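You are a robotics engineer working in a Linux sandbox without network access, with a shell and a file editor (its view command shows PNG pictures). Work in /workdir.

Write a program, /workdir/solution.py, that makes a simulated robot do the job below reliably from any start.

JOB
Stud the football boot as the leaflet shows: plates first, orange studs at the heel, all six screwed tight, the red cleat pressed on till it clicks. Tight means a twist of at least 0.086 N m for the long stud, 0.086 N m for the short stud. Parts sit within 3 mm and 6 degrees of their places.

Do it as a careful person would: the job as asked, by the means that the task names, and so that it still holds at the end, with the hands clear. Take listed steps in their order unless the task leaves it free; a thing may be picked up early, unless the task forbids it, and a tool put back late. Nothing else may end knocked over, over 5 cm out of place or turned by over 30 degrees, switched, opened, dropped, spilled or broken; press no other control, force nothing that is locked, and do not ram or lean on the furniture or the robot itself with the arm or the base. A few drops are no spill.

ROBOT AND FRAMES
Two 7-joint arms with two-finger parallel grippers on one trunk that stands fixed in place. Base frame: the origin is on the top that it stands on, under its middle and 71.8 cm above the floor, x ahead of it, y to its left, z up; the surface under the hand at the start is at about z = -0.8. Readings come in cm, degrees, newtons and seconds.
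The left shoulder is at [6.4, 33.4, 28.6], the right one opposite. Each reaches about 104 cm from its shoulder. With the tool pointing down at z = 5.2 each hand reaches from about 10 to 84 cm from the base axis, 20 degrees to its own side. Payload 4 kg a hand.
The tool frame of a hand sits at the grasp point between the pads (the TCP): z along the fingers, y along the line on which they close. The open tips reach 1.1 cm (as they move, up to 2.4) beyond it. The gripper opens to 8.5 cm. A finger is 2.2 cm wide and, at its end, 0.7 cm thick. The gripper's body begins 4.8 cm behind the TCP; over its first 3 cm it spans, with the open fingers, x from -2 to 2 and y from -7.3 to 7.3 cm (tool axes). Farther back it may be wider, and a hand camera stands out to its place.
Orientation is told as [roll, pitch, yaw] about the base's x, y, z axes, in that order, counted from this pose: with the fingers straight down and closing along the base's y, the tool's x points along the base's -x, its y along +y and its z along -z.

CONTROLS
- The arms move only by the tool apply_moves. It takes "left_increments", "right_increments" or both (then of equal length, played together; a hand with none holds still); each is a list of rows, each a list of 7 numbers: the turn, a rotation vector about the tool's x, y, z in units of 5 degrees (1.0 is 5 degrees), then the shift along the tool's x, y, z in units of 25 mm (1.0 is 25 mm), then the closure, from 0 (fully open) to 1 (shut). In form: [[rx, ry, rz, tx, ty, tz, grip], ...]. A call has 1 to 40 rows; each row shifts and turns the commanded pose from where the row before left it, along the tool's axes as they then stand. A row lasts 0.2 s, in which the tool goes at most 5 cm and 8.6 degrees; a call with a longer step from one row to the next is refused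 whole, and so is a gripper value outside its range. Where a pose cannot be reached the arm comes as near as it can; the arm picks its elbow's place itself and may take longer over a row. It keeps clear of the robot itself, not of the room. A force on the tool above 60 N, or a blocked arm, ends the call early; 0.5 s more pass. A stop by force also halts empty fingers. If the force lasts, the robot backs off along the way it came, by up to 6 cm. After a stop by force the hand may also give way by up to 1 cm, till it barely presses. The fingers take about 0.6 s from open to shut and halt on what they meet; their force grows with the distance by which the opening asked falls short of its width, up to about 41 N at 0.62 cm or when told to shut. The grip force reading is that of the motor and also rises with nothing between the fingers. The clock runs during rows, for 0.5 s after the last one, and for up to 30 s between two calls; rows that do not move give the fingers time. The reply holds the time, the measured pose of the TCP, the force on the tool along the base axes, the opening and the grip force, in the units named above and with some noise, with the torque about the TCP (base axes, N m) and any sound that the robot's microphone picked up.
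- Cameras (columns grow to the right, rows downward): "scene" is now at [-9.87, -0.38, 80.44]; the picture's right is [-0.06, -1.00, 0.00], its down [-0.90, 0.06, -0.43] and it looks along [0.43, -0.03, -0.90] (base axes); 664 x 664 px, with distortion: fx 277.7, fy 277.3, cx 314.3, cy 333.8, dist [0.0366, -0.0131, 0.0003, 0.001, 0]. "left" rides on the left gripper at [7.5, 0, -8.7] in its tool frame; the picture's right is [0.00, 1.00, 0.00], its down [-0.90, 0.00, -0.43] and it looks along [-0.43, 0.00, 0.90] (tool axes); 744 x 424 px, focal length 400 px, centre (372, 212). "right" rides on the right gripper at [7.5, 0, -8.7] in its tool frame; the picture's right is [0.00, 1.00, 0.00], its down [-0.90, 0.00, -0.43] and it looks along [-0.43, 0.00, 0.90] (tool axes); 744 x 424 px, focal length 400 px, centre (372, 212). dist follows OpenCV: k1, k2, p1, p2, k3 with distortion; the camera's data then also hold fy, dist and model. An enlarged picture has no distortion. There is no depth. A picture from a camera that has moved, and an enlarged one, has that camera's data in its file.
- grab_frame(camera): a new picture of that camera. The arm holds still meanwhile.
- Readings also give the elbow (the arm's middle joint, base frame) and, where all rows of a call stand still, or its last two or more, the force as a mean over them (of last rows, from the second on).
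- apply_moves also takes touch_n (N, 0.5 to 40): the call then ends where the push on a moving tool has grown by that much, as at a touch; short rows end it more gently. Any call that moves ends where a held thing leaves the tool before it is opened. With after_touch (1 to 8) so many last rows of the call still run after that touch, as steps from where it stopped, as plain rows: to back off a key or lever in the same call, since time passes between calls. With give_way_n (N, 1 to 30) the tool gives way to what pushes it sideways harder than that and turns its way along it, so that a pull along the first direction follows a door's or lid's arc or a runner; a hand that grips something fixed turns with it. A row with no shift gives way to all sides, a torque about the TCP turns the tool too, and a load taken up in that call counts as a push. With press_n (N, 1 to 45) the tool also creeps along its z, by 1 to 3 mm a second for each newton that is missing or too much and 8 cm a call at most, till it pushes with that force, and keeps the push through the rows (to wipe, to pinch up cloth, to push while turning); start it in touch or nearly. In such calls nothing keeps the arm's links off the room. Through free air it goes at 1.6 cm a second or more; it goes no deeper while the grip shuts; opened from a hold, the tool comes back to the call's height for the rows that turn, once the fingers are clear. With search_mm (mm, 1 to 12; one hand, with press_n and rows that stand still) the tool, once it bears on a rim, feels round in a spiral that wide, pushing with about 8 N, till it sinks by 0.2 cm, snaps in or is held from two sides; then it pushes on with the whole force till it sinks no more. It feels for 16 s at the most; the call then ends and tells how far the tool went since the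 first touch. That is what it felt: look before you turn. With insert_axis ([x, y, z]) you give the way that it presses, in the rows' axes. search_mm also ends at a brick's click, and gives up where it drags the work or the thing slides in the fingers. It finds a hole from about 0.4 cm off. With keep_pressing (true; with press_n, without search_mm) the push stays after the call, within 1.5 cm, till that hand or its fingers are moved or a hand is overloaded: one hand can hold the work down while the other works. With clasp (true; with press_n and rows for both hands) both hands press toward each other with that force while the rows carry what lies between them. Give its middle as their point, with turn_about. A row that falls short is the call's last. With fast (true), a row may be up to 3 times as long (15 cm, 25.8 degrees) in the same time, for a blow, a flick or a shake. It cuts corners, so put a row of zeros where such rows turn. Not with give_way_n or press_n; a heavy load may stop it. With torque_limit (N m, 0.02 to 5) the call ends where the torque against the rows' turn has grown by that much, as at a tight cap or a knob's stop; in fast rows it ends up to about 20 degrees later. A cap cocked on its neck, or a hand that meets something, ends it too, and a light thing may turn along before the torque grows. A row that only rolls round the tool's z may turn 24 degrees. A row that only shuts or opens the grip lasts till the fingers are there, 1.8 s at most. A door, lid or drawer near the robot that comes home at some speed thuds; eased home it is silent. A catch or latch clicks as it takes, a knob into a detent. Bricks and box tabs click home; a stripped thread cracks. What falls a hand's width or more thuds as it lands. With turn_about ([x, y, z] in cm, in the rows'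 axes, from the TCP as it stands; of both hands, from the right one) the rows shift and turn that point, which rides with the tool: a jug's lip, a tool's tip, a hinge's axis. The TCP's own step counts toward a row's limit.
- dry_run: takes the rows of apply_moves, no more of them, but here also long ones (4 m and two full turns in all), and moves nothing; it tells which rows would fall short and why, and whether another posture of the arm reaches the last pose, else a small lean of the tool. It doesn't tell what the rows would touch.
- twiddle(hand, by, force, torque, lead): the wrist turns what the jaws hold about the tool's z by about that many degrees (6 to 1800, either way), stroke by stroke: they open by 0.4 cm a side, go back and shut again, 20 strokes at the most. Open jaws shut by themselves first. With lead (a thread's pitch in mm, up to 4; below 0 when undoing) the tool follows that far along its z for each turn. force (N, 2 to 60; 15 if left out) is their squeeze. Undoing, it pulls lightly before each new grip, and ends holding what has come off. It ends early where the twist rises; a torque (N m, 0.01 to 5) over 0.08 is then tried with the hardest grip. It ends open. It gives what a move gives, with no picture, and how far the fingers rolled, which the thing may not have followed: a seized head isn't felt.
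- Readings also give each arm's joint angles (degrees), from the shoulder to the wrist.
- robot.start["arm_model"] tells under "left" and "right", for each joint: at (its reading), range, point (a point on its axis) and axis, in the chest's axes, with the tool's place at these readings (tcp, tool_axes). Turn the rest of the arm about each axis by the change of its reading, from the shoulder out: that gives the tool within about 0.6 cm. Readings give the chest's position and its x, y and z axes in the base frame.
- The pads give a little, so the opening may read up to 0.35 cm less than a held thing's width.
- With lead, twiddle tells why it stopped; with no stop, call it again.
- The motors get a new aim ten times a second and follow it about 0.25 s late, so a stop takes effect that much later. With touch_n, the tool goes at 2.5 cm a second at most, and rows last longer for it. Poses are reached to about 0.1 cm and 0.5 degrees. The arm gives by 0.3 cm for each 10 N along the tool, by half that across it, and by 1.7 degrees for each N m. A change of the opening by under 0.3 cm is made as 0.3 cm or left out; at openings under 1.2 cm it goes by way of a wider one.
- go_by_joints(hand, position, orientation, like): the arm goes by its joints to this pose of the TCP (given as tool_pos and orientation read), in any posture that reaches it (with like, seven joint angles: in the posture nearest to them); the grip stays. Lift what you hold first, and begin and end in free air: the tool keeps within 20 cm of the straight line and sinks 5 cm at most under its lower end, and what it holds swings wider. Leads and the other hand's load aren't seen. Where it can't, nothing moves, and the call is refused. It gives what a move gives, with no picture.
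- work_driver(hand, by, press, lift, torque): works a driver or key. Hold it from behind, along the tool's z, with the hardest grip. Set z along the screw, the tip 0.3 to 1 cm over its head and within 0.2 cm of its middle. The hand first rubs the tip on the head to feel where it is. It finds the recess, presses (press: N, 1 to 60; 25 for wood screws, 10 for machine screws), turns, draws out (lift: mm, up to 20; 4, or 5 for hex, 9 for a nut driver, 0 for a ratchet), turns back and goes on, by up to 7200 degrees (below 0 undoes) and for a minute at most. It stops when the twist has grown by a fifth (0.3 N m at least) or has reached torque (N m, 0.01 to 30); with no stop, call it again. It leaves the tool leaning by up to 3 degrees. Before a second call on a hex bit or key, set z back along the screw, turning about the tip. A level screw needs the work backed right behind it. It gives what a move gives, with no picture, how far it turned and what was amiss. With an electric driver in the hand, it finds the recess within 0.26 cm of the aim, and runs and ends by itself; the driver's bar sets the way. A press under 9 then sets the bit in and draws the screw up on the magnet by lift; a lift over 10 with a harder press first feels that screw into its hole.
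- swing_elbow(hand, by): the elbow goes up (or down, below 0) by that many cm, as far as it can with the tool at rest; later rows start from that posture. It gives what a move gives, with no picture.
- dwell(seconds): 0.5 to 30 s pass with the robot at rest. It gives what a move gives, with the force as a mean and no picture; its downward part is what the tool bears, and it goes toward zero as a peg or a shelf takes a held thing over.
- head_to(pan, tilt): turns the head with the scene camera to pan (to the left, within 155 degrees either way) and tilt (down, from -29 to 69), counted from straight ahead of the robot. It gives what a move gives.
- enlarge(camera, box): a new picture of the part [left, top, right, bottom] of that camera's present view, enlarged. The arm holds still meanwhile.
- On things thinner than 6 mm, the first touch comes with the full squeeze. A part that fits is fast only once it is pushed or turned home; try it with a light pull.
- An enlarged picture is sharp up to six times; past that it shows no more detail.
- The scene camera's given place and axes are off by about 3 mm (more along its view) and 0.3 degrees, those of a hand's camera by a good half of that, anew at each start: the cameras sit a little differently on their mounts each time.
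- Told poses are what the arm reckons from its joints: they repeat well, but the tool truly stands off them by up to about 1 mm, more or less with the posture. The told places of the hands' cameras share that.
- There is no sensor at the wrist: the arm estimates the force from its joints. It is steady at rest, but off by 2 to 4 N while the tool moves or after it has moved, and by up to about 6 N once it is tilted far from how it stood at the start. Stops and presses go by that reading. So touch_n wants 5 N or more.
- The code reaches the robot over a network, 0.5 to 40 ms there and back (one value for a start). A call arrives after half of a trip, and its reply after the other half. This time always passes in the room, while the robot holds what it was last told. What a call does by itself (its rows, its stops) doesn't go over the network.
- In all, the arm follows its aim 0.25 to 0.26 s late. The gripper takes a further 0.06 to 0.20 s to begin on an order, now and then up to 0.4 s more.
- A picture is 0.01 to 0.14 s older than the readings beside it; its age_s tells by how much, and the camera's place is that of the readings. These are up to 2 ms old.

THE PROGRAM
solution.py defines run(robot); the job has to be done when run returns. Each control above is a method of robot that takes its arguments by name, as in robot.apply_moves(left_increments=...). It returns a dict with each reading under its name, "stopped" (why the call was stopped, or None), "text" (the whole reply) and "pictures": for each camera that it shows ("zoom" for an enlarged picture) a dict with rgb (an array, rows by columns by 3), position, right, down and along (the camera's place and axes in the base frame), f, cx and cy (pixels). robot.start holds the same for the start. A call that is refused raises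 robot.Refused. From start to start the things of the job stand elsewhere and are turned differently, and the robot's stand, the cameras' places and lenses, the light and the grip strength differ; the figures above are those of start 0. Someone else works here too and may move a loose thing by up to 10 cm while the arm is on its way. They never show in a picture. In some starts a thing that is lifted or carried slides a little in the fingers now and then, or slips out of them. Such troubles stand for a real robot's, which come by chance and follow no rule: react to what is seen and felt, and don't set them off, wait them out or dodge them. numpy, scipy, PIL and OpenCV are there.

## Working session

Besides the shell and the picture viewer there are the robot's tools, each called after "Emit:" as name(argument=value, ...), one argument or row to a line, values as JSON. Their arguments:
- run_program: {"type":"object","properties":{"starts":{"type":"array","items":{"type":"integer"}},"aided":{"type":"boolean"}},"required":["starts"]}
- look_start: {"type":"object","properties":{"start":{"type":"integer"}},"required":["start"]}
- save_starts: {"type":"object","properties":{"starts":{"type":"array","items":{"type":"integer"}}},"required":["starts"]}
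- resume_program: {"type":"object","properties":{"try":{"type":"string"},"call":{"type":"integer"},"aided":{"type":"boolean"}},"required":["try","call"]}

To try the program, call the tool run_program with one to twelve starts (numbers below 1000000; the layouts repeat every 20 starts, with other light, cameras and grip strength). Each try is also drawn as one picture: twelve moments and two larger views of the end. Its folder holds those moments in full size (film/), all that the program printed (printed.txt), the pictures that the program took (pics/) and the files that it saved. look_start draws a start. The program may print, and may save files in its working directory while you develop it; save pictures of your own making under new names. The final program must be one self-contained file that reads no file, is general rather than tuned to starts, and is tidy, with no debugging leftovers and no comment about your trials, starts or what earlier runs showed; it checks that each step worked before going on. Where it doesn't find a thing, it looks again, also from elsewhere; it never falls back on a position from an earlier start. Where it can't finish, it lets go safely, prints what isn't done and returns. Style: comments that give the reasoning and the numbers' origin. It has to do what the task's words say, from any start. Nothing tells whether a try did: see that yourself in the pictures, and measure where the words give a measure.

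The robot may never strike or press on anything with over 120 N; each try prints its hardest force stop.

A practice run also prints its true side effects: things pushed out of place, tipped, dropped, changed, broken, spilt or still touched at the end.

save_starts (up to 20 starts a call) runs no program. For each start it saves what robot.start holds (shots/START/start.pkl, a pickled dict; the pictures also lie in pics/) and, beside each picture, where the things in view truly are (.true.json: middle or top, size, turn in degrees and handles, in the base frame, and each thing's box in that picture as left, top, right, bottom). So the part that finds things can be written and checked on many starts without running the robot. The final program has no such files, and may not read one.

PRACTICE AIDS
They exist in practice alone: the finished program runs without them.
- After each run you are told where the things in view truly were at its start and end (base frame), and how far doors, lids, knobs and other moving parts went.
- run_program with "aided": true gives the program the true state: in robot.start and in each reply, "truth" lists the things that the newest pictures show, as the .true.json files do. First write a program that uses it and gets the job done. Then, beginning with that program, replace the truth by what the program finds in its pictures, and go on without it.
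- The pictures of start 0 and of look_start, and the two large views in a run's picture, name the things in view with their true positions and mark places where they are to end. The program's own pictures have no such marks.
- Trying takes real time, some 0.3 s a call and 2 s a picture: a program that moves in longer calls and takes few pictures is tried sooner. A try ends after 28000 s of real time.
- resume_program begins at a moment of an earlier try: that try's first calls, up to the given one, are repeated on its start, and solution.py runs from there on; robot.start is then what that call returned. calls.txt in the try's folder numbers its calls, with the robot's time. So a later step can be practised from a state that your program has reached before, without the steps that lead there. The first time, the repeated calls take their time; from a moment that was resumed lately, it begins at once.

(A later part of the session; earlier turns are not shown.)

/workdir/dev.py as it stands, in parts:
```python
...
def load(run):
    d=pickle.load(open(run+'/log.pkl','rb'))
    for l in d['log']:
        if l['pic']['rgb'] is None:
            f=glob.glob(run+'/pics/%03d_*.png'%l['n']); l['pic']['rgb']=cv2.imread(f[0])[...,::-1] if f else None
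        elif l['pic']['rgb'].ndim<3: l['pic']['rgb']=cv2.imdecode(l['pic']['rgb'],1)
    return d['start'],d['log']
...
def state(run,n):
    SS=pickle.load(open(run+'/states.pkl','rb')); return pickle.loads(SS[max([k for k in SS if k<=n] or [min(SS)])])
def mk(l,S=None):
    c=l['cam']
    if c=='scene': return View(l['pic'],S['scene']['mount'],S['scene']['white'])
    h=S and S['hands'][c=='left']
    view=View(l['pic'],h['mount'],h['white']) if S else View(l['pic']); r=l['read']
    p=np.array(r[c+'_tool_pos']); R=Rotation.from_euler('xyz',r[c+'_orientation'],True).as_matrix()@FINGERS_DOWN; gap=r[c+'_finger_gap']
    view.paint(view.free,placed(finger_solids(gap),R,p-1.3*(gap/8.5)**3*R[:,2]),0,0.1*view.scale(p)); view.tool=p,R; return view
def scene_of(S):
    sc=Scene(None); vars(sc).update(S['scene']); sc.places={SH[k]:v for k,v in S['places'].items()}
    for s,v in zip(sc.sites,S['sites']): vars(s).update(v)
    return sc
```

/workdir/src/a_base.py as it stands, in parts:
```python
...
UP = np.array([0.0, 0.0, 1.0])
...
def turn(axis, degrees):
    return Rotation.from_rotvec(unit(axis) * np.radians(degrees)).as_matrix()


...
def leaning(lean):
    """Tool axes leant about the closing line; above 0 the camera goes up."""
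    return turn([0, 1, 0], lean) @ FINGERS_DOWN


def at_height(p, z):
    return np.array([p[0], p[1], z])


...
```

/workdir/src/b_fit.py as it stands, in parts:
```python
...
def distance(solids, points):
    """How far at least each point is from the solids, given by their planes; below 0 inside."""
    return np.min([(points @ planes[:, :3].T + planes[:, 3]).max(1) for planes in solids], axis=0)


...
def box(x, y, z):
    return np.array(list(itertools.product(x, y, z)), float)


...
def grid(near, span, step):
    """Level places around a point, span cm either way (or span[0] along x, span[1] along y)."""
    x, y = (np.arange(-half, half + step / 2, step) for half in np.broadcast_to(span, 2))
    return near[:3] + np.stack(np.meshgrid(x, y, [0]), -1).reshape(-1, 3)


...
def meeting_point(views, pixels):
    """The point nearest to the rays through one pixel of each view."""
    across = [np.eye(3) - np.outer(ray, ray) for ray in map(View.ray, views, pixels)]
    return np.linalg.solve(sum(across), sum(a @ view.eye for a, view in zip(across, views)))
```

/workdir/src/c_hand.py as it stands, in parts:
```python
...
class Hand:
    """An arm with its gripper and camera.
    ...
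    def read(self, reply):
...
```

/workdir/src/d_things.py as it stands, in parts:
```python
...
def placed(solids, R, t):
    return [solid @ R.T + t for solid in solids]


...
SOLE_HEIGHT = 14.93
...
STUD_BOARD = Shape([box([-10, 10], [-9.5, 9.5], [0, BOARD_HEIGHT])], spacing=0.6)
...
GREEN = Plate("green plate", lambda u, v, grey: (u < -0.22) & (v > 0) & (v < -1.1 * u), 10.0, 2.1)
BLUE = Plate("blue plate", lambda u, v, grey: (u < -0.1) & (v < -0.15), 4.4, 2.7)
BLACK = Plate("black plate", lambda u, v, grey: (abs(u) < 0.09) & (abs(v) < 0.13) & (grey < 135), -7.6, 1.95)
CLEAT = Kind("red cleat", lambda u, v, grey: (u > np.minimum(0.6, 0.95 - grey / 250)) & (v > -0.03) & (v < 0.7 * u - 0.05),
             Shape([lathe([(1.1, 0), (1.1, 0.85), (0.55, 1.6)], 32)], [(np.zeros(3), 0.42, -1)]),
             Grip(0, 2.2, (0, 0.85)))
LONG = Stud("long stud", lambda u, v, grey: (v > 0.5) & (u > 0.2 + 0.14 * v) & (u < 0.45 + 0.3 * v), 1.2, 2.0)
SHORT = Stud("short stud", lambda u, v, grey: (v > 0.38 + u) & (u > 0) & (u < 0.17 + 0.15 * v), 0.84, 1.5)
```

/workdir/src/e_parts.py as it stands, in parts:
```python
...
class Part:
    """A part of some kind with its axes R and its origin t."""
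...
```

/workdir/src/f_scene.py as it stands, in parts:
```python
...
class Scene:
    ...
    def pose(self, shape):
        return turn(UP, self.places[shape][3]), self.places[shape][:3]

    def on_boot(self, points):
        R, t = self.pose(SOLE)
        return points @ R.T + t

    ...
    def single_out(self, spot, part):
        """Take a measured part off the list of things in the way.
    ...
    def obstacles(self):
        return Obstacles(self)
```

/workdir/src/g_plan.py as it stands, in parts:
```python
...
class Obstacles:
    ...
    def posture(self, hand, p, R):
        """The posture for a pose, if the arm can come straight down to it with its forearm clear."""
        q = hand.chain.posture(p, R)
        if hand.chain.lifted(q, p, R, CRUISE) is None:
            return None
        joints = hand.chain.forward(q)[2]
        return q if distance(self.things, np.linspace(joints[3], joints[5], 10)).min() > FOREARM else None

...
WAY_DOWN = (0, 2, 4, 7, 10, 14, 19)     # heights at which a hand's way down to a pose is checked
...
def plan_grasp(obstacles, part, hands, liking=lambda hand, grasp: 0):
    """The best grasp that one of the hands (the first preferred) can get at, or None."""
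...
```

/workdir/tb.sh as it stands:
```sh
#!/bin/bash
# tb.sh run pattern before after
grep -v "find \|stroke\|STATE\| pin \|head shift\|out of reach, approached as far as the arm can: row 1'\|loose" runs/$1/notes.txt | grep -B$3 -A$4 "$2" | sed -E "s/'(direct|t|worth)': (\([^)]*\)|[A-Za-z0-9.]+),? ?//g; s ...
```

```bash
cd /workdir && ./tb.sh 028_start119 "SITE first long" 0 95 200 | grep -v "s \[[0-9.]*, [0-9]*, \| near \|settled\|straight\| down \[.*long\| is on" | head -64;
```

```text
527 1074s SITE first long stud on the black plate
537 1092s long stud [ 40.82 -10.67 0.36] 89.29 0.88 0.83
537 1092s grasp right [ 40.41 -10.66 2.54] [ 0.19 -0. -0.98] [-0.98 0.02 -0.19] -1.44 2.7 {lean: -100, rest: -90, set_lean: -10.0, drop: 0} 0.00, 0.27 [ 35.67, -11.52, 3.57], [-0.03, -0.17, -0.98]
549 1127s TROUBLE the fingers met something beside the long stud
559 1144s long stud [ 21.23 -28.71 0.35] 89.49 0.9 0.61
559 1144s grasp right [ 21.45 -29.44 2.37] [-0.18 0.61 -0.77] [ 0.22 -0.74 -0.64] 0.13 2.7 {lean: 50, rest: 90, set_lean: -40.0, drop: 0} 0.15, 2.51 [ 24.12, -18.2 , 3.4 ], [-0.49, 0.41, -0.77]
570 1173s closed [-0. 0.01 0.01] 1.68
575 1184s set down [-0.04 0.07 -0.01] 1.65
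587 1202s long stud [ 23.43 -17.63 1.16] 89.59 0.84 0.58
587 1202s grasp right [ 24.26 -18.33 2.95] [-0.58 0.49 -0.65] [-0.5 0.42 0.76] 7.16 2.7 {lean: -40, rest: 0, set_lean: -40.0, drop: 0.39} 0.09, 1.80 [ 24.9 , -18.79, 3.05], [-0.49, 0.41, -0.77]
598 1226s closed [ 0.03 -0.04 -0.02] 1.65
604 1243s set down [ 0.06 -0.05 0.03] 1.65
617 1263s long stud [ 23.84 -17.99 1.36] 0.0 0.88 0.75
617 1263s grasp right [ 24. -17.91 3.01] [-0.16 -0.08 -0.98] [ 0.88 0.44 -0.17] 15.22 2.7 {lean: -10, } -0.09, 2.43 [ 24. , -17.91, 3.01], [-0.16, -0.08, -0.98]
628 1282s closed [-0.01 0.05 0.04] 1.79
632 1289s in hand [ 0.01 0.04 -0. ] [23.14 14.64 19.57] 0.81 1.79 long [23.2, 14.7, 19.7] y138.0 t0
638 1297s touch [0.01 0.03 0.43] long [23.2, 14.7, 16.6] y138.0 t0
731 1478s height -0.01
732 1479s SITE second long stud on the black plate
743 1496s long stud [ 40.84 -10.61 0.34] 89.98 0.8 0.83
743 1496s grasp right [ 40.46 -10.62 2.53] [ 0.17 0. -0.98] [-0.98 -0.01 -0.17] -7.02 2.7 {lean: -100, rest: -90, set_lean: -10.0, drop: 0} 0.00, 0.32 [ 33.04, -12.06, 3.51], [-0.17, 0. , -0.98]
754 1531s TROUBLE the fingers met something beside the long stud
764 1550s long stud [ 40.83 -10.64 0.38] 90.15 0.8 0.83
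764 1550s grasp right [ 40.83 -10.64 2.68] [-0. -0. -1.] [-1. -0.01 0. ] -12.58 2.7 {lean: -90, rest: -90, set_lean: 0.0, drop: 0} 0.02, 0.35 [ 35.69, -12.03, 3.62], [ 0., 0., -1.]
776 1583s closed [0.06 0.03 0.21] 1.65
784 1606s set down [ 0.04 -0. 0.1 ] 1.65
797 1626s long stud [ 35.7 -12.14 1.18] 90.7 0.84 0.86
797 1626s grasp right [ 35.89 -11.8 3.23] [-0.09 -0.16 -0.98] [ 0.49 0.85 -0.19] 7.4 2.7 {lean: 80, rest: 0, set_lean: 60.0, drop: 0} 0.18, 2.19 None
797 1626s TROUBLE the fingers cannot get at the long stud
806 1641s long stud [ 35.72 -12.12 1.17] 90.48 0.84 0.86
806 1641s grasp right [ 35.14 -13.12 3.23] [ 0.08 0.14 -0.99] [0.49 0.86 0.17] 2.87 2.7 {lean: 100, rest: 90, set_lean: 10.0, drop: 0} 0.18, 1.57 [ 36.38, -10.96, 3.37], [-0.09, -0.15, -0.98]
817 1675s closed [-0. 0.03 0.02] 1.65
822 1690s set down [ 0.03 -0.01 -0.07] 1.65
835 1710s long stud [ 35.81 -12.07 1.14] 88.62 0.85 0.87
835 1710s grasp right [ 35.65 -12.36 3.35] [ 0.07 0.13 -0.99] [-0.49 -0.86 -0.15] 1.0 2.7 {lean: 80, rest: 0, set_lean: 60.0, drop: 0} 0.31, 1.95 None
835 1710s TROUBLE the fingers cannot get at the long stud
844 1730s long stud [ 35.84 -12.04 1.2 ] 88.56 0.82 0.88
844 1730s grasp right [ 36.78 -10.41 3.08] [-0.18 -0.32 -0.93] [-0.47 -0.81 0.37] -0.62 2.7 {lean: 110, rest: 90, set_lean: 20.0, drop: 0} 0.01, 1.64 [ 36.86, -25.54, 3.24], [-0.17, 0.3 , -0.94]
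855 1769s closed [0.02 0.09 0.12] 1.65
861 1788s set down [ 0.04 -0.03 -0.06] 1.65
873 1806s long stud [ 35.96 -24.05 1.14] 88.43 0.82 0.81
873 1806s grasp right [ 36.38 -24.79 3.12] [-0.01 0.02 -1. ] [ 0.49 -0.87 -0.03] 3.77 2.7 {lean: -90, rest: -90, set_lean: 0.0, drop: 0} 0.15, 2.17 [ 35.24, -12.69, 3.32], [ 0., 0., -1.]
884 1838s closed [0.02 0.02 0.05] 1.65
889 1850s set down [-0.02 0.02 -0.05] 1.65
906 1874s long stud [ 35.61 -12.05 1.16] 90.88 0.86 0.86
906 1874s grasp right [ 35.05 -13.04 3.23] [ 0.08 0.14 -0.99] [0.49 0.86 0.16] -3.04 2.7 {lean: 100, rest: 90, set_lean: 10.0, drop: 0} 0.19, 1.63 [ 36.4 , -10.99, 3.37], [-0.09, -0.15, -0.98]
917 1910s closed [ 0.03 -0.01 -0.02] 1.65
922 1925s set down [ 0.02 0.03 -0.1 ] 1.65
935 1945s long stud [ 35.83 -12.07 1.18] 88.61 0.85 0.88
935 1945s grasp right [ 36.4 -11.08 3.15] [-0.01 -0.02 -1. ] [ 0.5 0.87 -0.02] -2.39 2.7 {lean: -90, rest: -90, set_lean: 0.0, drop: 0} 0.19, 2.52 [ 36.3 , -11.02, 3.32], [ 0., 0., -1.]
946 1979s closed [-0.02 -0. -0.05] 1.65
951 1989s set down [-0.01 0. -0.06] 1.65
964 2008s long stud [ 35.96 -12.07 1.21] 88.66 0.85 0.87
964 2008s grasp right [ 36.89 -10.43 3.09] [-0.18 -0.32 -0.93] [-0.46 -0.81 0.36] -0.45 2.7 {lean: 110, rest: 90, set_lean: 20.0, drop: 0} 0.02, 1.57 [ 34.63, -12.03, 3.24], [-0.34, 0. , -0.94]
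975 2052s closed [0.03 0.01 0.09] 1.68
978 2056s TEXT [heard: thud, stopped in row 40 right hand: the held thing left the tool; the commanded pose is now the measured one]
981 2070s set down [-0.08 0.01 1.51] 0.0
983 2072s TROUBLE the long stud does not stay upright
983 2072s SITE first short stud on the blue plate
993 2090s short stud [ 32.62 -22.31 1.15] 0.0 0.92 0.84
993 2090s grasp right [ 32.62 -22.31 2.95] [ 0. -0. -1.] [0.8 0.6 0. ] 17.92 2.7 {lean: 0, } 0.01, 1.96 [ 32.62, -22.31, 2.95], [ 0., -0., -1.]
1004 2106s closed [-0.02 -0.02 0.06] 1.71
1008 2112s in hand [0. 0.02 0. ] [22.79 2.64 19.3 ] 0.76 1.71 short [22.8, 2.7, 19.4] y18.0 t0
```

```bash
cd /workdir && cat >> dev.py <<'E'
import re
KS={k.name[:5]:k for k in (GREEN,BLUE,BLACK,CLEAT,LONG,SHORT)}
class Dummy:
    Refused=KeyError
    def __init__(s,st): s.start=st
_L={}
def case(run,n):
    """scene, hands, part, views of the measurement that ended at call n"""
    run='runs/'+run
    if run not in _L: _L[run]=load(run)
    st,L=_L[run]; S=state(run,n); sc=scene_of(S)
    N=[l for l in open(run+'/notes.txt') if ' loose ' in l and int(l.split()[0])<=n][-1]
    sc.loose=[(KS[a[0]],np.array(a[1:])) for a in eval(N[N.index('['):])]
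    M=[l for l in L if l['n']<=n and l['tag'].startswith('measure')][-2:]; kind=KS[M[0]['tag'][8:13]]
    V=[mk(l,S) for l in M]; sc.views=[mk(l,S) for l in L if l['n']<=n and l['cam']=='scene'][-2:]
    spot=min([s for k,s in sc.loose if k is kind],key=lambda s:np.linalg.norm(s-meeting_point(V,[np.array([372,212.])]*2)))
    part=(measure_plate if isinstance(kind,Plate) else measure_round)(V,kind,spot)
    hands=[Hand(Dummy(st),h) for h in('right','left')]
    for h,v in zip(hands,S['hands']): vars(h).update(v)
    return sc,hands,part,V,spot
E
cat > t37.py <<'E'
exec(open('dev.py').read())
note=lambda *a:None
for run,n in (('028_start119',797),('028_start111',449),('028_start119',230)):
    sc,hands,part,V,spot=case(run,n); sc.single_out(spot,part); ob=sc.obstacles(); t0=time.time()
    g=plan_grasp(ob,part,hands); print(vars(g.hold),time.time()-t0)
    hand,hold,kind=g.hand,g.hold,part.kind
    spots=np.vstack([sc.on_boot(box([-6,-2,2,6],[-13,13],[-SOLE_HEIGHT])),*placed([grid(STUD_BOARD.corners.max(0)*UP,6,3)],*sc.pose(STUD_BOARD))])
    space=np.minimum(distance(ob.things,spots+UP),6)
    for spot,free in zip(spots,space):
        if free<kind.radius+1.2: continue
        s=''
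        for heading in range(0,360,20):
            R=turn(UP,heading)@leaning(hold.set_lean); pt=Part(kind,R@hold.R.T,np.zeros(3))
            lowest=min(np.vstack(pt.solids),key=lambda c:c[2]); p=spot+pt.R@hold.t-at_height(pt.middle,lowest[2]-hold.drop)
            floor,room=ob.room(p,R,g.width+1.5,WAY_DOWN)
            s+='f' if floor<-0.05 else 'r' if room<0.7 else 'k' if hand.chain.posture(p,R) is None else 'a' if ob.posture(hand,p,R) is None else 'O'
        if set(s)-set('r'): print(np.round(spot),s)
E
python t37.py | cut -c1-250
```

```text
{'grip': Grip(spin=0, width=1.7, band=(0, 1.2)), 'lean': 80, 'direct': False, 'R': array([[-0.174,  0.   , -0.985],
       [ 0.   ,  1.   ,  0.   ],
       [ 0.985,  0.   , -0.174]]), 't': array([2.048, 0.   , 1.367]), 'worth': np.float64(7.666666666666666), 'rest': 0, 'set_lean': np.float64(60.0), 'drop': 0} 0.9256079196929932
[12. 13. -0.] rrrrrrrraarrrrrrrr
[38. 14. -0.] kkkkkkrrrrrrrrrrrr
[12.  9. -0.] rrrrrrrarrrrrrrrrr
[38. 10. -0.] rkkkkkrrrrrrrrrrrr
[38.  6. -0.] rrkkkkrrrrrrrrrrrr
[39.  2. -0.] rrrrrarrrrrrrrrrrr
[ 24. -24.   0.] rrrrrrrrkrrrrarrrr
[ 24. -18.   0.] rrrrrrrrrkrrrkaarr
[ 27. -18.   0.] rrrrrrrrrkrrrrrrrr
[ 30. -18.   0.] rrrrrrrrrkrrrrrrrr
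[ 24. -15.   0.] rrrrrrrrrkrrrkrrrr
[ 27. -15.   0.] rrrrrrrrrrrrrkrOrr
[ 24. -12.   0.] rrrrrrrrrakrrrrrrr
{'grip': Grip(spin=0, width=1.7, band=(0, 1.2)), 'lean': 60, 'direct': False, 'R': array([[-0.5  ,  0.   , -0.866],
       [ 0.   ,  1.   ,  0.   ],
       [ 0.866,  0.   , -0.5  ]]), 't': array([1.992, 0.   , 1.75 ]), 'worth': np.float64(9.658270440699363), 'rest': 0, 'set_lean': np.float64(60.0), 'drop': np.float64(0.34834591186012753)} 0.6310803890228271
[14. 16. -1.] rrrkrrrraarrrrrrrr
[40. 13. -1.] kkkkkkrrrrrrrrrrrr
[13. 12. -1.] rrrrrrrrarrrrrrrrr
[39.  9. -1.] rrkkkrrrrrrrrrrrrr
[13.  8. -1.] rrrrrrrarrrrrrrrrr
[39.  5. -1.] rrrkkrrrrrrrrrrrrr
[ 22. -23.   0.] rrrrrrrrarrrrkaaar
[ 25. -23.   0.] rrrrrrrrrrrrraaarr
[ 31. -23.   0.] rrrrrrrrrrrrkaaOrr
[ 22. -20.   0.] rrrrrrrrrrrrrkarrr
[ 31. -17.   0.] rrrarrrrrrrrrrrrrr
[ 34. -17.   0.] rrrrarrrrrrrrrrrrr
[ 31. -14.   0.] rrrarrrrrrrrrrrrrr
[ 34. -14.   0.] rrrrrrrrrrrrkaarrr
[ 25. -11.   0.] rrrrrrrrrrrrrrrarr
[ 28. -11.   0.] rrrrrrrrrrkrrkarrr
[ 31. -11.   0.] rrrrrrrrrrrrrkrrrr
{'grip': Grip(spin=0, width=2.2, band=(0, 0.85)), 'lean': 150, 'direct': False, 'R': array([[ 0.866,  0.   , -0.5  ],
       [ 0.   ,  1.   ,  0.   ],
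       [ 0.5  ,  0.   ,  0.866]]), 't': array([ 1.075,  0.   , -1.437]), 'worth': np.float64(3.4000000000000004), 'rest': 90, 'set_lean': np.float64(60.0), 'drop': 0} 2.18745493888855
[12. 13. -0.] rrrrrrraaarrrrrrrr
[38. 13. -0.] kkkkkkrrrrrrrrrrrr
[12.  9. -0.] rrrrrrrarrrrrrrrrr
[38.  9. -0.] rkkkkkrrrrrrrrrrrr
[38.  5. -0.] rrrkkkrrrrrrrrrrrr
[ 25. -24.   1.] rrrrrrrrrrrrrrrarr
[ 22. -18.   1.] rrrrrrrrrkrrrrrrrr
[ 28. -18.   1.] rrrrrrrrrkrrrrrrrr
[ 34. -18.   1.] rrrrarrrrrrrrrrrrr
[ 22. -15.   1.] rrrrrrrrrarrrrrarr
[ 28. -15.   1.] rrrrrrrrrrrrrraOrr
[ 31. -15.   1.] rrrrrrrrrrrrrarrrr
[ 34. -15.   1.] rrrrrrrrrkrrkrarrr
[ 22. -12.   1.] rrrrrrrrrakrrrrrrr
[ 31. -12.   1.] rrrrrrrrrrrrrrarrr
[ 34. -12.   1.] rrrrrrrrrrrrrrarrr
```

```bash
cd /workdir && ls && wc -l src/*.py && cat build.sh && cat src/a_base.py src/b_fit.py
```

```text
build.sh
cal.pkl
cal2.pkl
dev.py
e1.py
e10.py
e2.py
e3.py
e4.py
e5.py
e6.py
e7.py
e8.py
e9.py
ends.py
gr.py
hist.py
lint.py
mt.py
near.pkl
near.py
nt.sh
o1.txt
old
pics
pv.py
res0.13.pkl
res0.pkl
runs
shots
sk.py
slides.py
soleedge.npy
solution.py
src
st.py
start0
sub.py
t13.py
t14.py
t15.py
t16.py
t17.py
t20.py
t21.py
t22.py
t23.py
t24.py
t25.py
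t26.py
t27.py
t28.py
t29.py
t30.py
t31.py
t32.py
t33.py
t34.py
t35.py
t36.py
t37.py
t7.py
t9.py
tb.sh
tq.py
tr.sh
x1.py
x2.py
x3.py
   142 src/a_base.py
   286 src/b_fit.py
   254 src/c_hand.py
   101 src/d_things.py
   203 src/e_parts.py
   256 src/f_scene.py
   191 src/g_plan.py
   120 src/h_spanner.py
   456 src/j_job.py
    36 src/x_collect.py
    65 src/x_log.py
  2110 total
#!/bin/bash
# build.sh dev [extra python]  |  build.sh final
cd /workdir
if [ "$1" = final ]; then cat src/[a-w]_*.py | grep -v '#DEV$' > solution.py
else (cat src/[a-w]_*.py src/x_log.py; echo "STOP=-1; SKIP=()"; echo "$2") > solution.py; fi
python -c "exec(open('solution.py').read())" && wc -l solution.py
import collections
import contextlib
import functools
import itertools
import re

import cv2
import numpy as np
from scipy.optimize import least_squares
from scipy.spatial import ConvexHull
from scipy.spatial.transform import Rotation

UP = np.array([0.0, 0.0, 1.0])
FINGERS_DOWN = np.diag([-1.0, 1.0, -1.0])


class Trouble(Exception):
    """A step did not work; the message says which."""


# ---------------------------------------------------------------- geometry

def unit(v):
    v = np.asarray(v, float)
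    return v / np.linalg.norm(v, axis=-1, keepdims=True)


def turn(axis, degrees):
    return Rotation.from_rotvec(unit(axis) * np.radians(degrees)).as_matrix()


def turn_by(vector):
    """Rotation matrix of a rotation vector in degrees."""
    return cv2.Rodrigues(np.radians(np.asarray(vector, float)))[0]


def turn_between(a, b):
    """Rotation vector (degrees, in a's axes) that takes the axes a to the axes b."""
    return np.degrees(Rotation.from_matrix(a.T @ b).as_rotvec())


def level(heading):
    return np.array([np.cos(np.radians(heading)), np.sin(np.radians(heading)), 0.0])


def heading_of(v):
    return float(np.degrees(np.arctan2(v[1], v[0])))


def wrap(angle, period=360.0):
    return (angle + period / 2) % period - period / 2


def down(yaw):
    """Tool axes with the fingers straight down; the camera looks toward heading yaw."""
    return turn(UP, yaw) @ FINGERS_DOWN


def leaning(lean):
    """Tool axes leant about the closing line; above 0 the camera goes up."""
    return turn([0, 1, 0], lean) @ FINGERS_DOWN


def at_height(p, z):
    return np.array([p[0], p[1], z])


# ---------------------------------------------------------------- the arms

class Chain:
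    """Kinematics of one arm, from robot.start["arm_model"]."""

    def __init__(self, model, chest):
        self.zero = np.array(model["at"], float)
        self.low, self.high = np.array(model["range"], float).T
        self.points = np.array(model["point"], float) + chest
        self.axes = unit(model["axis"])
        self.tcp = np.array(model["tcp"], float) + chest
        self.tool = np.array(model["tool_axes"], float).T

    def forward(self, q):
        """TCP, tool axes, and each joint's point and axis at the angles q."""
        R, t = np.eye(3), np.zeros(3)
        points, axes = np.empty((7, 3)), np.empty((7, 3))
        for i in range(7):
            points[i], axes[i] = R @ self.points[i] + t, R @ self.axes[i]
            step = turn_by(axes[i] * (q[i] - self.zero[i]))
            R, t = step @ R, step @ (t - points[i]) + points[i]
        return R @ self.tcp + t, R @ self.tool, points, axes

    def solve(self, p, R, seed, swivel=0.0):
        """Angles that reach the pose with the third joint at swivel, or None.

        With the third joint at 0 the elbow stands straight above the line from
        shoulder to wrist, well clear of the head's pole and of the table.
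        """
        q = np.array(seed, float)
        q[2] = swivel
        free = [0, 1, 3, 4, 5, 6]
        for _ in range(60):
            tcp, tool, points, axes = self.forward(q)
            miss = np.r_[(p - tcp) / 30, cv2.Rodrigues(R @ tool.T)[0].ravel()]
            if np.abs(miss).max() < 1e-3:
                return wrap(q if q[5] > 0 else q * [1, 1, 1, 1, 1, -1, 1] + [0, 0, 0, 0, 180, 0, 180])
            J = np.vstack([np.cross(axes, tcp - points).T / 30, axes.T])[:, free]
            step = np.degrees(np.linalg.solve(J.T @ J + 1e-4 * np.eye(6), J.T @ miss))
            q[free] += step * min(1.0, 25 / np.abs(step).max())
        return None

    def slack(self, q):
        """Degrees to the nearest joint limit."""
        return float(min((q - self.low).min(), (self.high - q).min()))

    def posture(self, p, R):
        """An elbow-up posture for the pose with room to the joint limits, or None.

        The wrist always bends the same way, so that rows lead from any such posture to any other.
        """
        wrist = p - R[:, 2] * np.linalg.norm(self.tcp - self.points[5])
        base = heading_of(wrist - self.points[0]) * self.axes[0][2]
        best, best_worth = None, -np.inf
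        seed = [base, 15, 0, 110, 10, 55, 0]
        for swivel in (0, 20, -20, 40, -40):
            q = self.solve(p, R, seed, swivel)
            if q is None:
                continue
            if swivel == 0:
                seed = q
            worth = min(self.slack(q), 8) - abs(swivel) / 10
            if self.slack(q) > 1 and q[5] > 8 and worth > best_worth:
                best, best_worth = q, worth
            if best_worth > 6:
                break
        return best

    def lifted(self, q, p, R, z):
        """The posture that q at the pose turns into as the tool rises straight to z, or None."""
        for height in np.linspace(p[2], z, int(abs(z - p[2]) / 8) + 2)[1:]:
            before, q = q, None if q is None else self.solve(at_height(p, height), R, q, q[2])
            if q is None or self.slack(q) < 1 or np.abs(q - before).max() > 50:
                return None
        return q


# ---------------------------------------------------------------- shapes

def planes_of(solid):
    return np.unique(ConvexHull(solid).equations.round(4), axis=0)


def distance(solids, points):
    """How far at least each point is from the solids, given by their planes; below 0 inside."""
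    return np.min([(points @ planes[:, :3].T + planes[:, 3]).max(1) for planes in solids], axis=0)


class Shape:
    """A thing made of convex solids, with the edges that a camera sees on it.

    holes lists (middle, radius, outward z sign) of round holes in its flat faces. Their rims
    count threefold: they are what has to meet the posts, and tell top from bottom.
    """

    def __init__(self, solids, holes=(), spacing=0.12):
        self.solids = [np.asarray(s, float) for s in solids]
        self.corners = np.vstack(self.solids)
        self.planes, rows = [planes_of(solid) for solid in self.solids], []
        for solid in self.solids:
            hull = ConvexHull(solid)
            for i, (triangle, others) in enumerate(zip(hull.simplices, hull.neighbors)):
                for k, j in enumerate(others):
                    n, m = hull.equations[i, :3], hull.equations[j, :3]
                    if j > i and n @ m < 0.9999:
                        a, b = solid[np.delete(triangle, k)]
                        length = np.linalg.norm(b - a)
                        count = int(length / spacing) + 1
                        rows += [[*(a + (b - a) * (s + 0.5) / count), *unit(b - a), *n, *m,
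                                  length / count] for s in range(count)]
        for middle, radius, sign in holes:
            rows += [[*(middle + radius * level(a)), *level(a + 90), *(sign * UP), 0, 0, 0,
                      3 * radius * np.radians(15)] for a in range(0, 360, 15)]
        rows = np.array(rows)
        # Where two solids meet flush, the seam between them does not show.
        at, n, m = rows[:, 0:3], 0.03 * rows[:, 6:9], 0.03 * rows[:, 9:12]
        one, other, both = (distance(self.planes, at + probe) < -0.005 for probe in (n - m, m - n, n + m))
        rows = rows[~((one | other) & ~both & m.any(1))]
        self.points, self.tangents = rows[:, 0:3], rows[:, 3:6]
        self.sides, self.lengths = (rows[:, 6:9], rows[:, 9:12]), rows[:, 12]
        self.sharp = (self.sides[0] * self.sides[1]).sum(1) < np.cos(np.radians(30))

    def hides(self, points, eye):
        """Which of the points lie inside or behind the shape, seen from the eye."""
        hidden = np.zeros(len(points), bool)
        for planes in self.planes:
            height = points @ planes[:, :3].T + planes[:, 3] + 0.015
            rate = (eye - points) @ planes[:, :3].T + 1e-12
            enters = np.where(rate < 0, -height / rate, 0).max(1).clip(0)
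            leaves = np.where(rate > 0, -height / rate, 1).min(1)
            hidden |= enters < leaves
        return hidden

    def edges(self, eye):
        """Indices of the outline and crease points seen from the eye."""
        first, second = (((eye - self.points) * n).sum(1) > 0 for n in self.sides)
        seen = np.flatnonzero((first != second) | (self.sharp & first))
        return seen[~self.hides(self.points[seen], eye)]


def box(x, y, z):
    return np.array(list(itertools.product(x, y, z)), float)


def surface_points(solid, spacing):
    """The corners of a solid, and points about spacing apart on its faces."""
    points = []
    for triangle in solid[ConvexHull(solid).simplices]:
        n = int(2 * np.linalg.norm(triangle - np.roll(triangle, 1, 0), axis=1).max() / spacing) + 1
        points += [np.array([i, j, n - i - j]) @ triangle / n for i in range(n + 1) for j in range(n + 1 - i)]
    points = np.array(points)
    return np.vstack([solid, points[np.unique(points // spacing, axis=0, return_index=True)[1]]])


def lathe(profile, sides=24):
    """Corners of a turned solid from its (radius, height) pairs."""
    return np.array([r * level(a * 360 / sides) + h * UP for r, h in profile for a in range(sides)])


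# ---------------------------------------------------------------- pictures

class View:
    """A picture with its camera.

    mount corrects the told pose (cm and degrees in the camera's axes); white is the colour
    in which this camera shows a white thing.
    """

    def __init__(self, picture, mount=np.zeros(6), white=np.ones(3)):
        self.rgb, self.white = np.ascontiguousarray(picture["rgb"]), white
        self.f = picture["f"]
        self.centre = np.array([picture["cx"], picture["cy"]]) - 0.5
        u, _, vt = np.linalg.svd(np.c_[picture["right"], picture["down"], picture["along"]])
        self.told = u @ vt, np.array(picture["position"], float)
        self.R, self.eye = self.corrected(mount)
        self.smooth = cv2.GaussianBlur(self.rgb.astype(np.float32), (0, 0), 0.9)
        self.free = np.ones(self.rgb.shape[:2], np.uint8)

    def corrected(self, mount):
        R, eye = self.told
        return R @ turn_by(mount[3:]), eye + R @ mount[:3]

    def pixels(self, local):
        return self.f * local[..., :2] / np.maximum(local[..., 2:], 0.1) + self.centre

    def project(self, points):
        return self.pixels((np.asarray(points) - self.eye) @ self.R)

    def ray(self, pixel):
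        flat = (np.asarray(pixel, float) - self.centre) / self.f
        return unit(flat @ self.R[:, :2].T + self.R[:, 2])

    def on_level(self, pixel, z):
        ray = self.ray(pixel)
        return self.eye + ray * (z - self.eye[2]) / ray[..., 2:]

    def scale(self, point):
        """Pixels per cm at that point."""
        return self.f / max((point - self.eye) @ self.R[:, 2], 0.1)

    def sample(self, image, pixels):
        # OpenCV takes maps of at most 32767 rows, so the pixels are laid out 256 to a row.
        count = pixels.size // 2
        rows = np.resize(pixels.astype(np.float32), (count // 256 + 1, 256, 2))
        out = cv2.remap(image, rows, None, cv2.INTER_LINEAR, borderMode=cv2.BORDER_REPLICATE)
        return out.reshape(-1, *image.shape[2:])[:count].reshape(pixels.shape[:-1] + image.shape[2:])

    def shows(self, pixels, border=3):
        rows, columns = self.free.shape
        inside = ((pixels > border) & (pixels < [columns - border, rows - border])).all(-1)
        return inside & (self.sample(self.free, pixels) > 0)

    def paint(self, image, solids, value=1, rim=0):
        """Fill the solids' outlines, widened by rim pixels."""
        for solid in solids:
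            outline = cv2.convexHull(np.round(self.project(solid) * 8).astype(np.int32))
            cv2.fillConvexPoly(image, outline, value, shift=3)
            if rim >= 1:
                cv2.polylines(image, [outline], True, value, int(2 * rim), shift=3)
        return image

    def coloured(self, colour):
        """Mask of the free pixels that pass colour(log red/green, log green/blue, grey level)."""
        red, green, blue = np.log(self.smooth * (self.white.mean() / self.white) + 8).transpose(2, 0, 1)
        return colour(red - green, green - blue, self.smooth.mean(2)) * self.free


def match_edges(view, shape, R, t, reach):
    """Look across each edge of the shape (posed in the camera's axes) for a step in colour.

    Gives the model points, the edges' normals, the pixels found, and for each point the
    length of edge that it stands for and how clear its step is (0 to 1).
    """
    seen = shape.edges(-R.T @ t)
    here = view.pixels(shape.points[seen] @ R.T + t)
    shown = view.shows(here)
    seen, here = seen[shown], here[shown]
    if len(seen) == 0:
        return None
    points, scale = shape.points[seen], view.f / t[2]
    along = (view.pixels((points + 0.01 * shape.tangents[seen]) @ R.T + t) - here) * 100 + 1e-9
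    length = shape.lengths[seen] * np.linalg.norm(along, axis=1) / scale
    along = unit(along)
    normal = along[:, ::-1] * [1, -1]
    span = max(reach * scale, 2.0)
    offsets = np.arange(-round(span * 2) - 2, round(span * 2) + 3) / 2
    line = here[:, None] + normal[:, None] * offsets[:, None]
    colours = sum(view.sample(view.smooth, line + along[:, None] * s) for s in (-1.2, 0, 1.2)) / 3
    # Dividing by the root of the brightness lets edges in shade count like lit ones.
    step = np.linalg.norm(colours[:, 2:] - colours[:, :-2], axis=2)
    step *= np.sqrt(120 / (colours[:, 1:-1].mean(2) + 20))
    before, middle, after = step[:, :-2], step[:, 1:-1], step[:, 2:]
    peaks = (middle >= before) & (middle > after)
    worth = peaks * np.sqrt(middle) * np.exp(-0.7 * (offsets[2:-2] / span) ** 2)
    pick = np.arange(len(seen)), worth.argmax(1)
    a, b, c = before[pick], middle[pick], after[pick]
    shift = offsets[2:-2][pick[1]] + np.clip(0.25 * (a - c) / (a - 2 * b + c - 1e-6), -0.5, 0.5)
    clear = np.clip((b - 2.0) / 6.0, 0, 1) * peaks[pick]
    return points, normal, here + normal * shift[:, None], length, clear


FIXED = 1e-4    # the spread of a number that a fit is to leave alone


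def fit_edges(sights, x0, spread, reaches):
    """Adjust the numbers x till the shapes' edges lie on the pictures' edges.

    sights lists (view, shape, locate), where locate(x, view) gives the shape's axes and
    origin in that camera's axes. spread tells how far each number may be off x0, reaches
    how far (cm) to look for an edge in each round. Gives x and, for each sight, the share
    of its edges that the picture bears out (nan if none are in the picture).
    """
    x0, spread = np.array(x0, float), np.array(spread, float)
    x = x0.copy()
    for reach in reaches:
        found = [match_edges(view, shape, *locate(x, view), reach) for view, shape, locate in sights]
        used = [(sight, match) for sight, match in zip(sights, found) if match is not None]
        if not used:
            return x, np.full(len(sights), np.nan)

        def misses(x):
            out = []
            for (view, _, locate), (points, normal, pixels, _, _) in used:
                R, t = locate(x, view)
                local = points @ R.T + t
                out.append(((view.pixels(local) - pixels) * normal).sum(1) * local[:, 2] / view.f)
            return out

        # An edge is found to 0.3 mm or a pixel, anew on each stretch three times that long.
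        errors = [max(0.03, locate(x, view)[1][2] / view.f) for (view, _, locate), _ in used]
        trust = np.concatenate([match[3] * match[4] / (3 * error ** 3)
                                for (_, match), error in zip(used, errors)])
        miss = np.concatenate(misses(x))
        J = np.array([(np.concatenate(misses(x + d)) - miss) * 100 for d in np.diag(spread) / 100]).T
        step = np.zeros(len(x))
        for _ in range(5):
            weight = trust / (1 + ((miss + J @ step) / (reach / 3)) ** 2)
            step = -np.linalg.solve(J.T @ (J * weight[:, None]) + np.eye(len(x)),
                                    J.T @ (weight * miss) + (x - x0) / spread)
        x = x + step * spread
    left = iter(misses(x))
    shares = [np.nan if match is None else
              np.average(match[4] * (np.abs(next(left)) < 0.6 * reaches[-1]), weights=match[3] + 1e-9)
              for match in found]
    return x, np.array(shares)


def upright(x, view):
    """For fit_edges: a thing that stands at x[:3], turned to the heading x[3]."""
    return view.R.T @ turn(UP, x[3]), view.R.T @ (x[:3] - view.eye)


def grid(near, span, step):
    """Level places around a point, span cm either way (or span[0] along x, span[1] along y)."""
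    x, y = (np.arange(-half, half + step / 2, step) for half in np.broadcast_to(span, 2))
    return near[:3] + np.stack(np.meshgrid(x, y, [0]), -1).reshape(-1, 3)


def search_edges(view, shape, places, headings, step):
    """Try an upright shape at all the places, which lie step cm apart, and at each heading.

    Gives the place and heading where most of its edges have a parallel edge in the picture.
    """
    near = places.mean(0)
    gx, gy = (cv2.Sobel(view.smooth, cv2.CV_32F, *order, scale=1 / 8) for order in ((1, 0), (0, 1)))
    field = np.dstack([(gx * gx - gy * gy).sum(2), (2 * gx * gy).sum(2), (gx * gx + gy * gy).sum(2)])
    # A slope of 2.5 grey levels a pixel stands out from grain; steeper ones count no more.
    field = field[..., :2] / (field[..., 2:] + 3 * 2.5 ** 2) * view.free[..., None]
    field = cv2.GaussianBlur(field, (0, 0), 0.6 * step * view.scale(near))
    field[[0, -1]] = field[:, [0, -1]] = 0
    local = ((places - view.eye) @ view.R).astype(np.float32)
    best, best_worth = None, -np.inf
    for heading in headings:
        R, t = upright(np.r_[near, heading], view)
        seen = shape.edges(-R.T @ t)
        shown = view.shows(view.pixels(shape.points[seen] @ R.T + t))
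        if shown.any() and np.ptp(places, axis=0).max() < 5:
            seen = seen[shown]
        run = np.cumsum(shape.lengths[seen])
        seen = seen[np.searchsorted(run, np.linspace(0, run[-1], 90, endpoint=False))]
        points = shape.points[seen] @ R.T
        along = view.pixels(points + t + 0.01 * shape.tangents[seen] @ R.T) - view.pixels(points + t)
        twice = 2 * np.arctan2(along[:, 1], along[:, 0])
        found = view.sample(field, view.pixels(local[:, None] + points.astype(np.float32)))
        worth = -found.reshape(len(places), -1) @ np.c_[np.cos(twice), np.sin(twice)].ravel()
        if worth.max() > best_worth:
            best, best_worth = np.r_[places[worth.argmax()], heading], worth.max()
    return best


def locate_upright(view, shape, places, headings, step):
    """Search as above, then fit. Gives place and heading, and the share of edges borne out."""
    x = search_edges(view, shape, places, headings, step)
    x, shares = fit_edges([(view, shape, upright)], x, [1, 1, FIXED, 4], np.array([1.5, 1, 0.7, 0.6]) * step)
    return x, np.nan_to_num(shares[0])


def meeting_point(views, pixels):
    """The point nearest to the rays through one pixel of each view."""
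    across = [np.eye(3) - np.outer(ray, ray) for ray in map(View.ray, views, pixels)]
    return np.linalg.solve(sum(across), sum(a @ view.eye for a, view in zip(across, views)))
```

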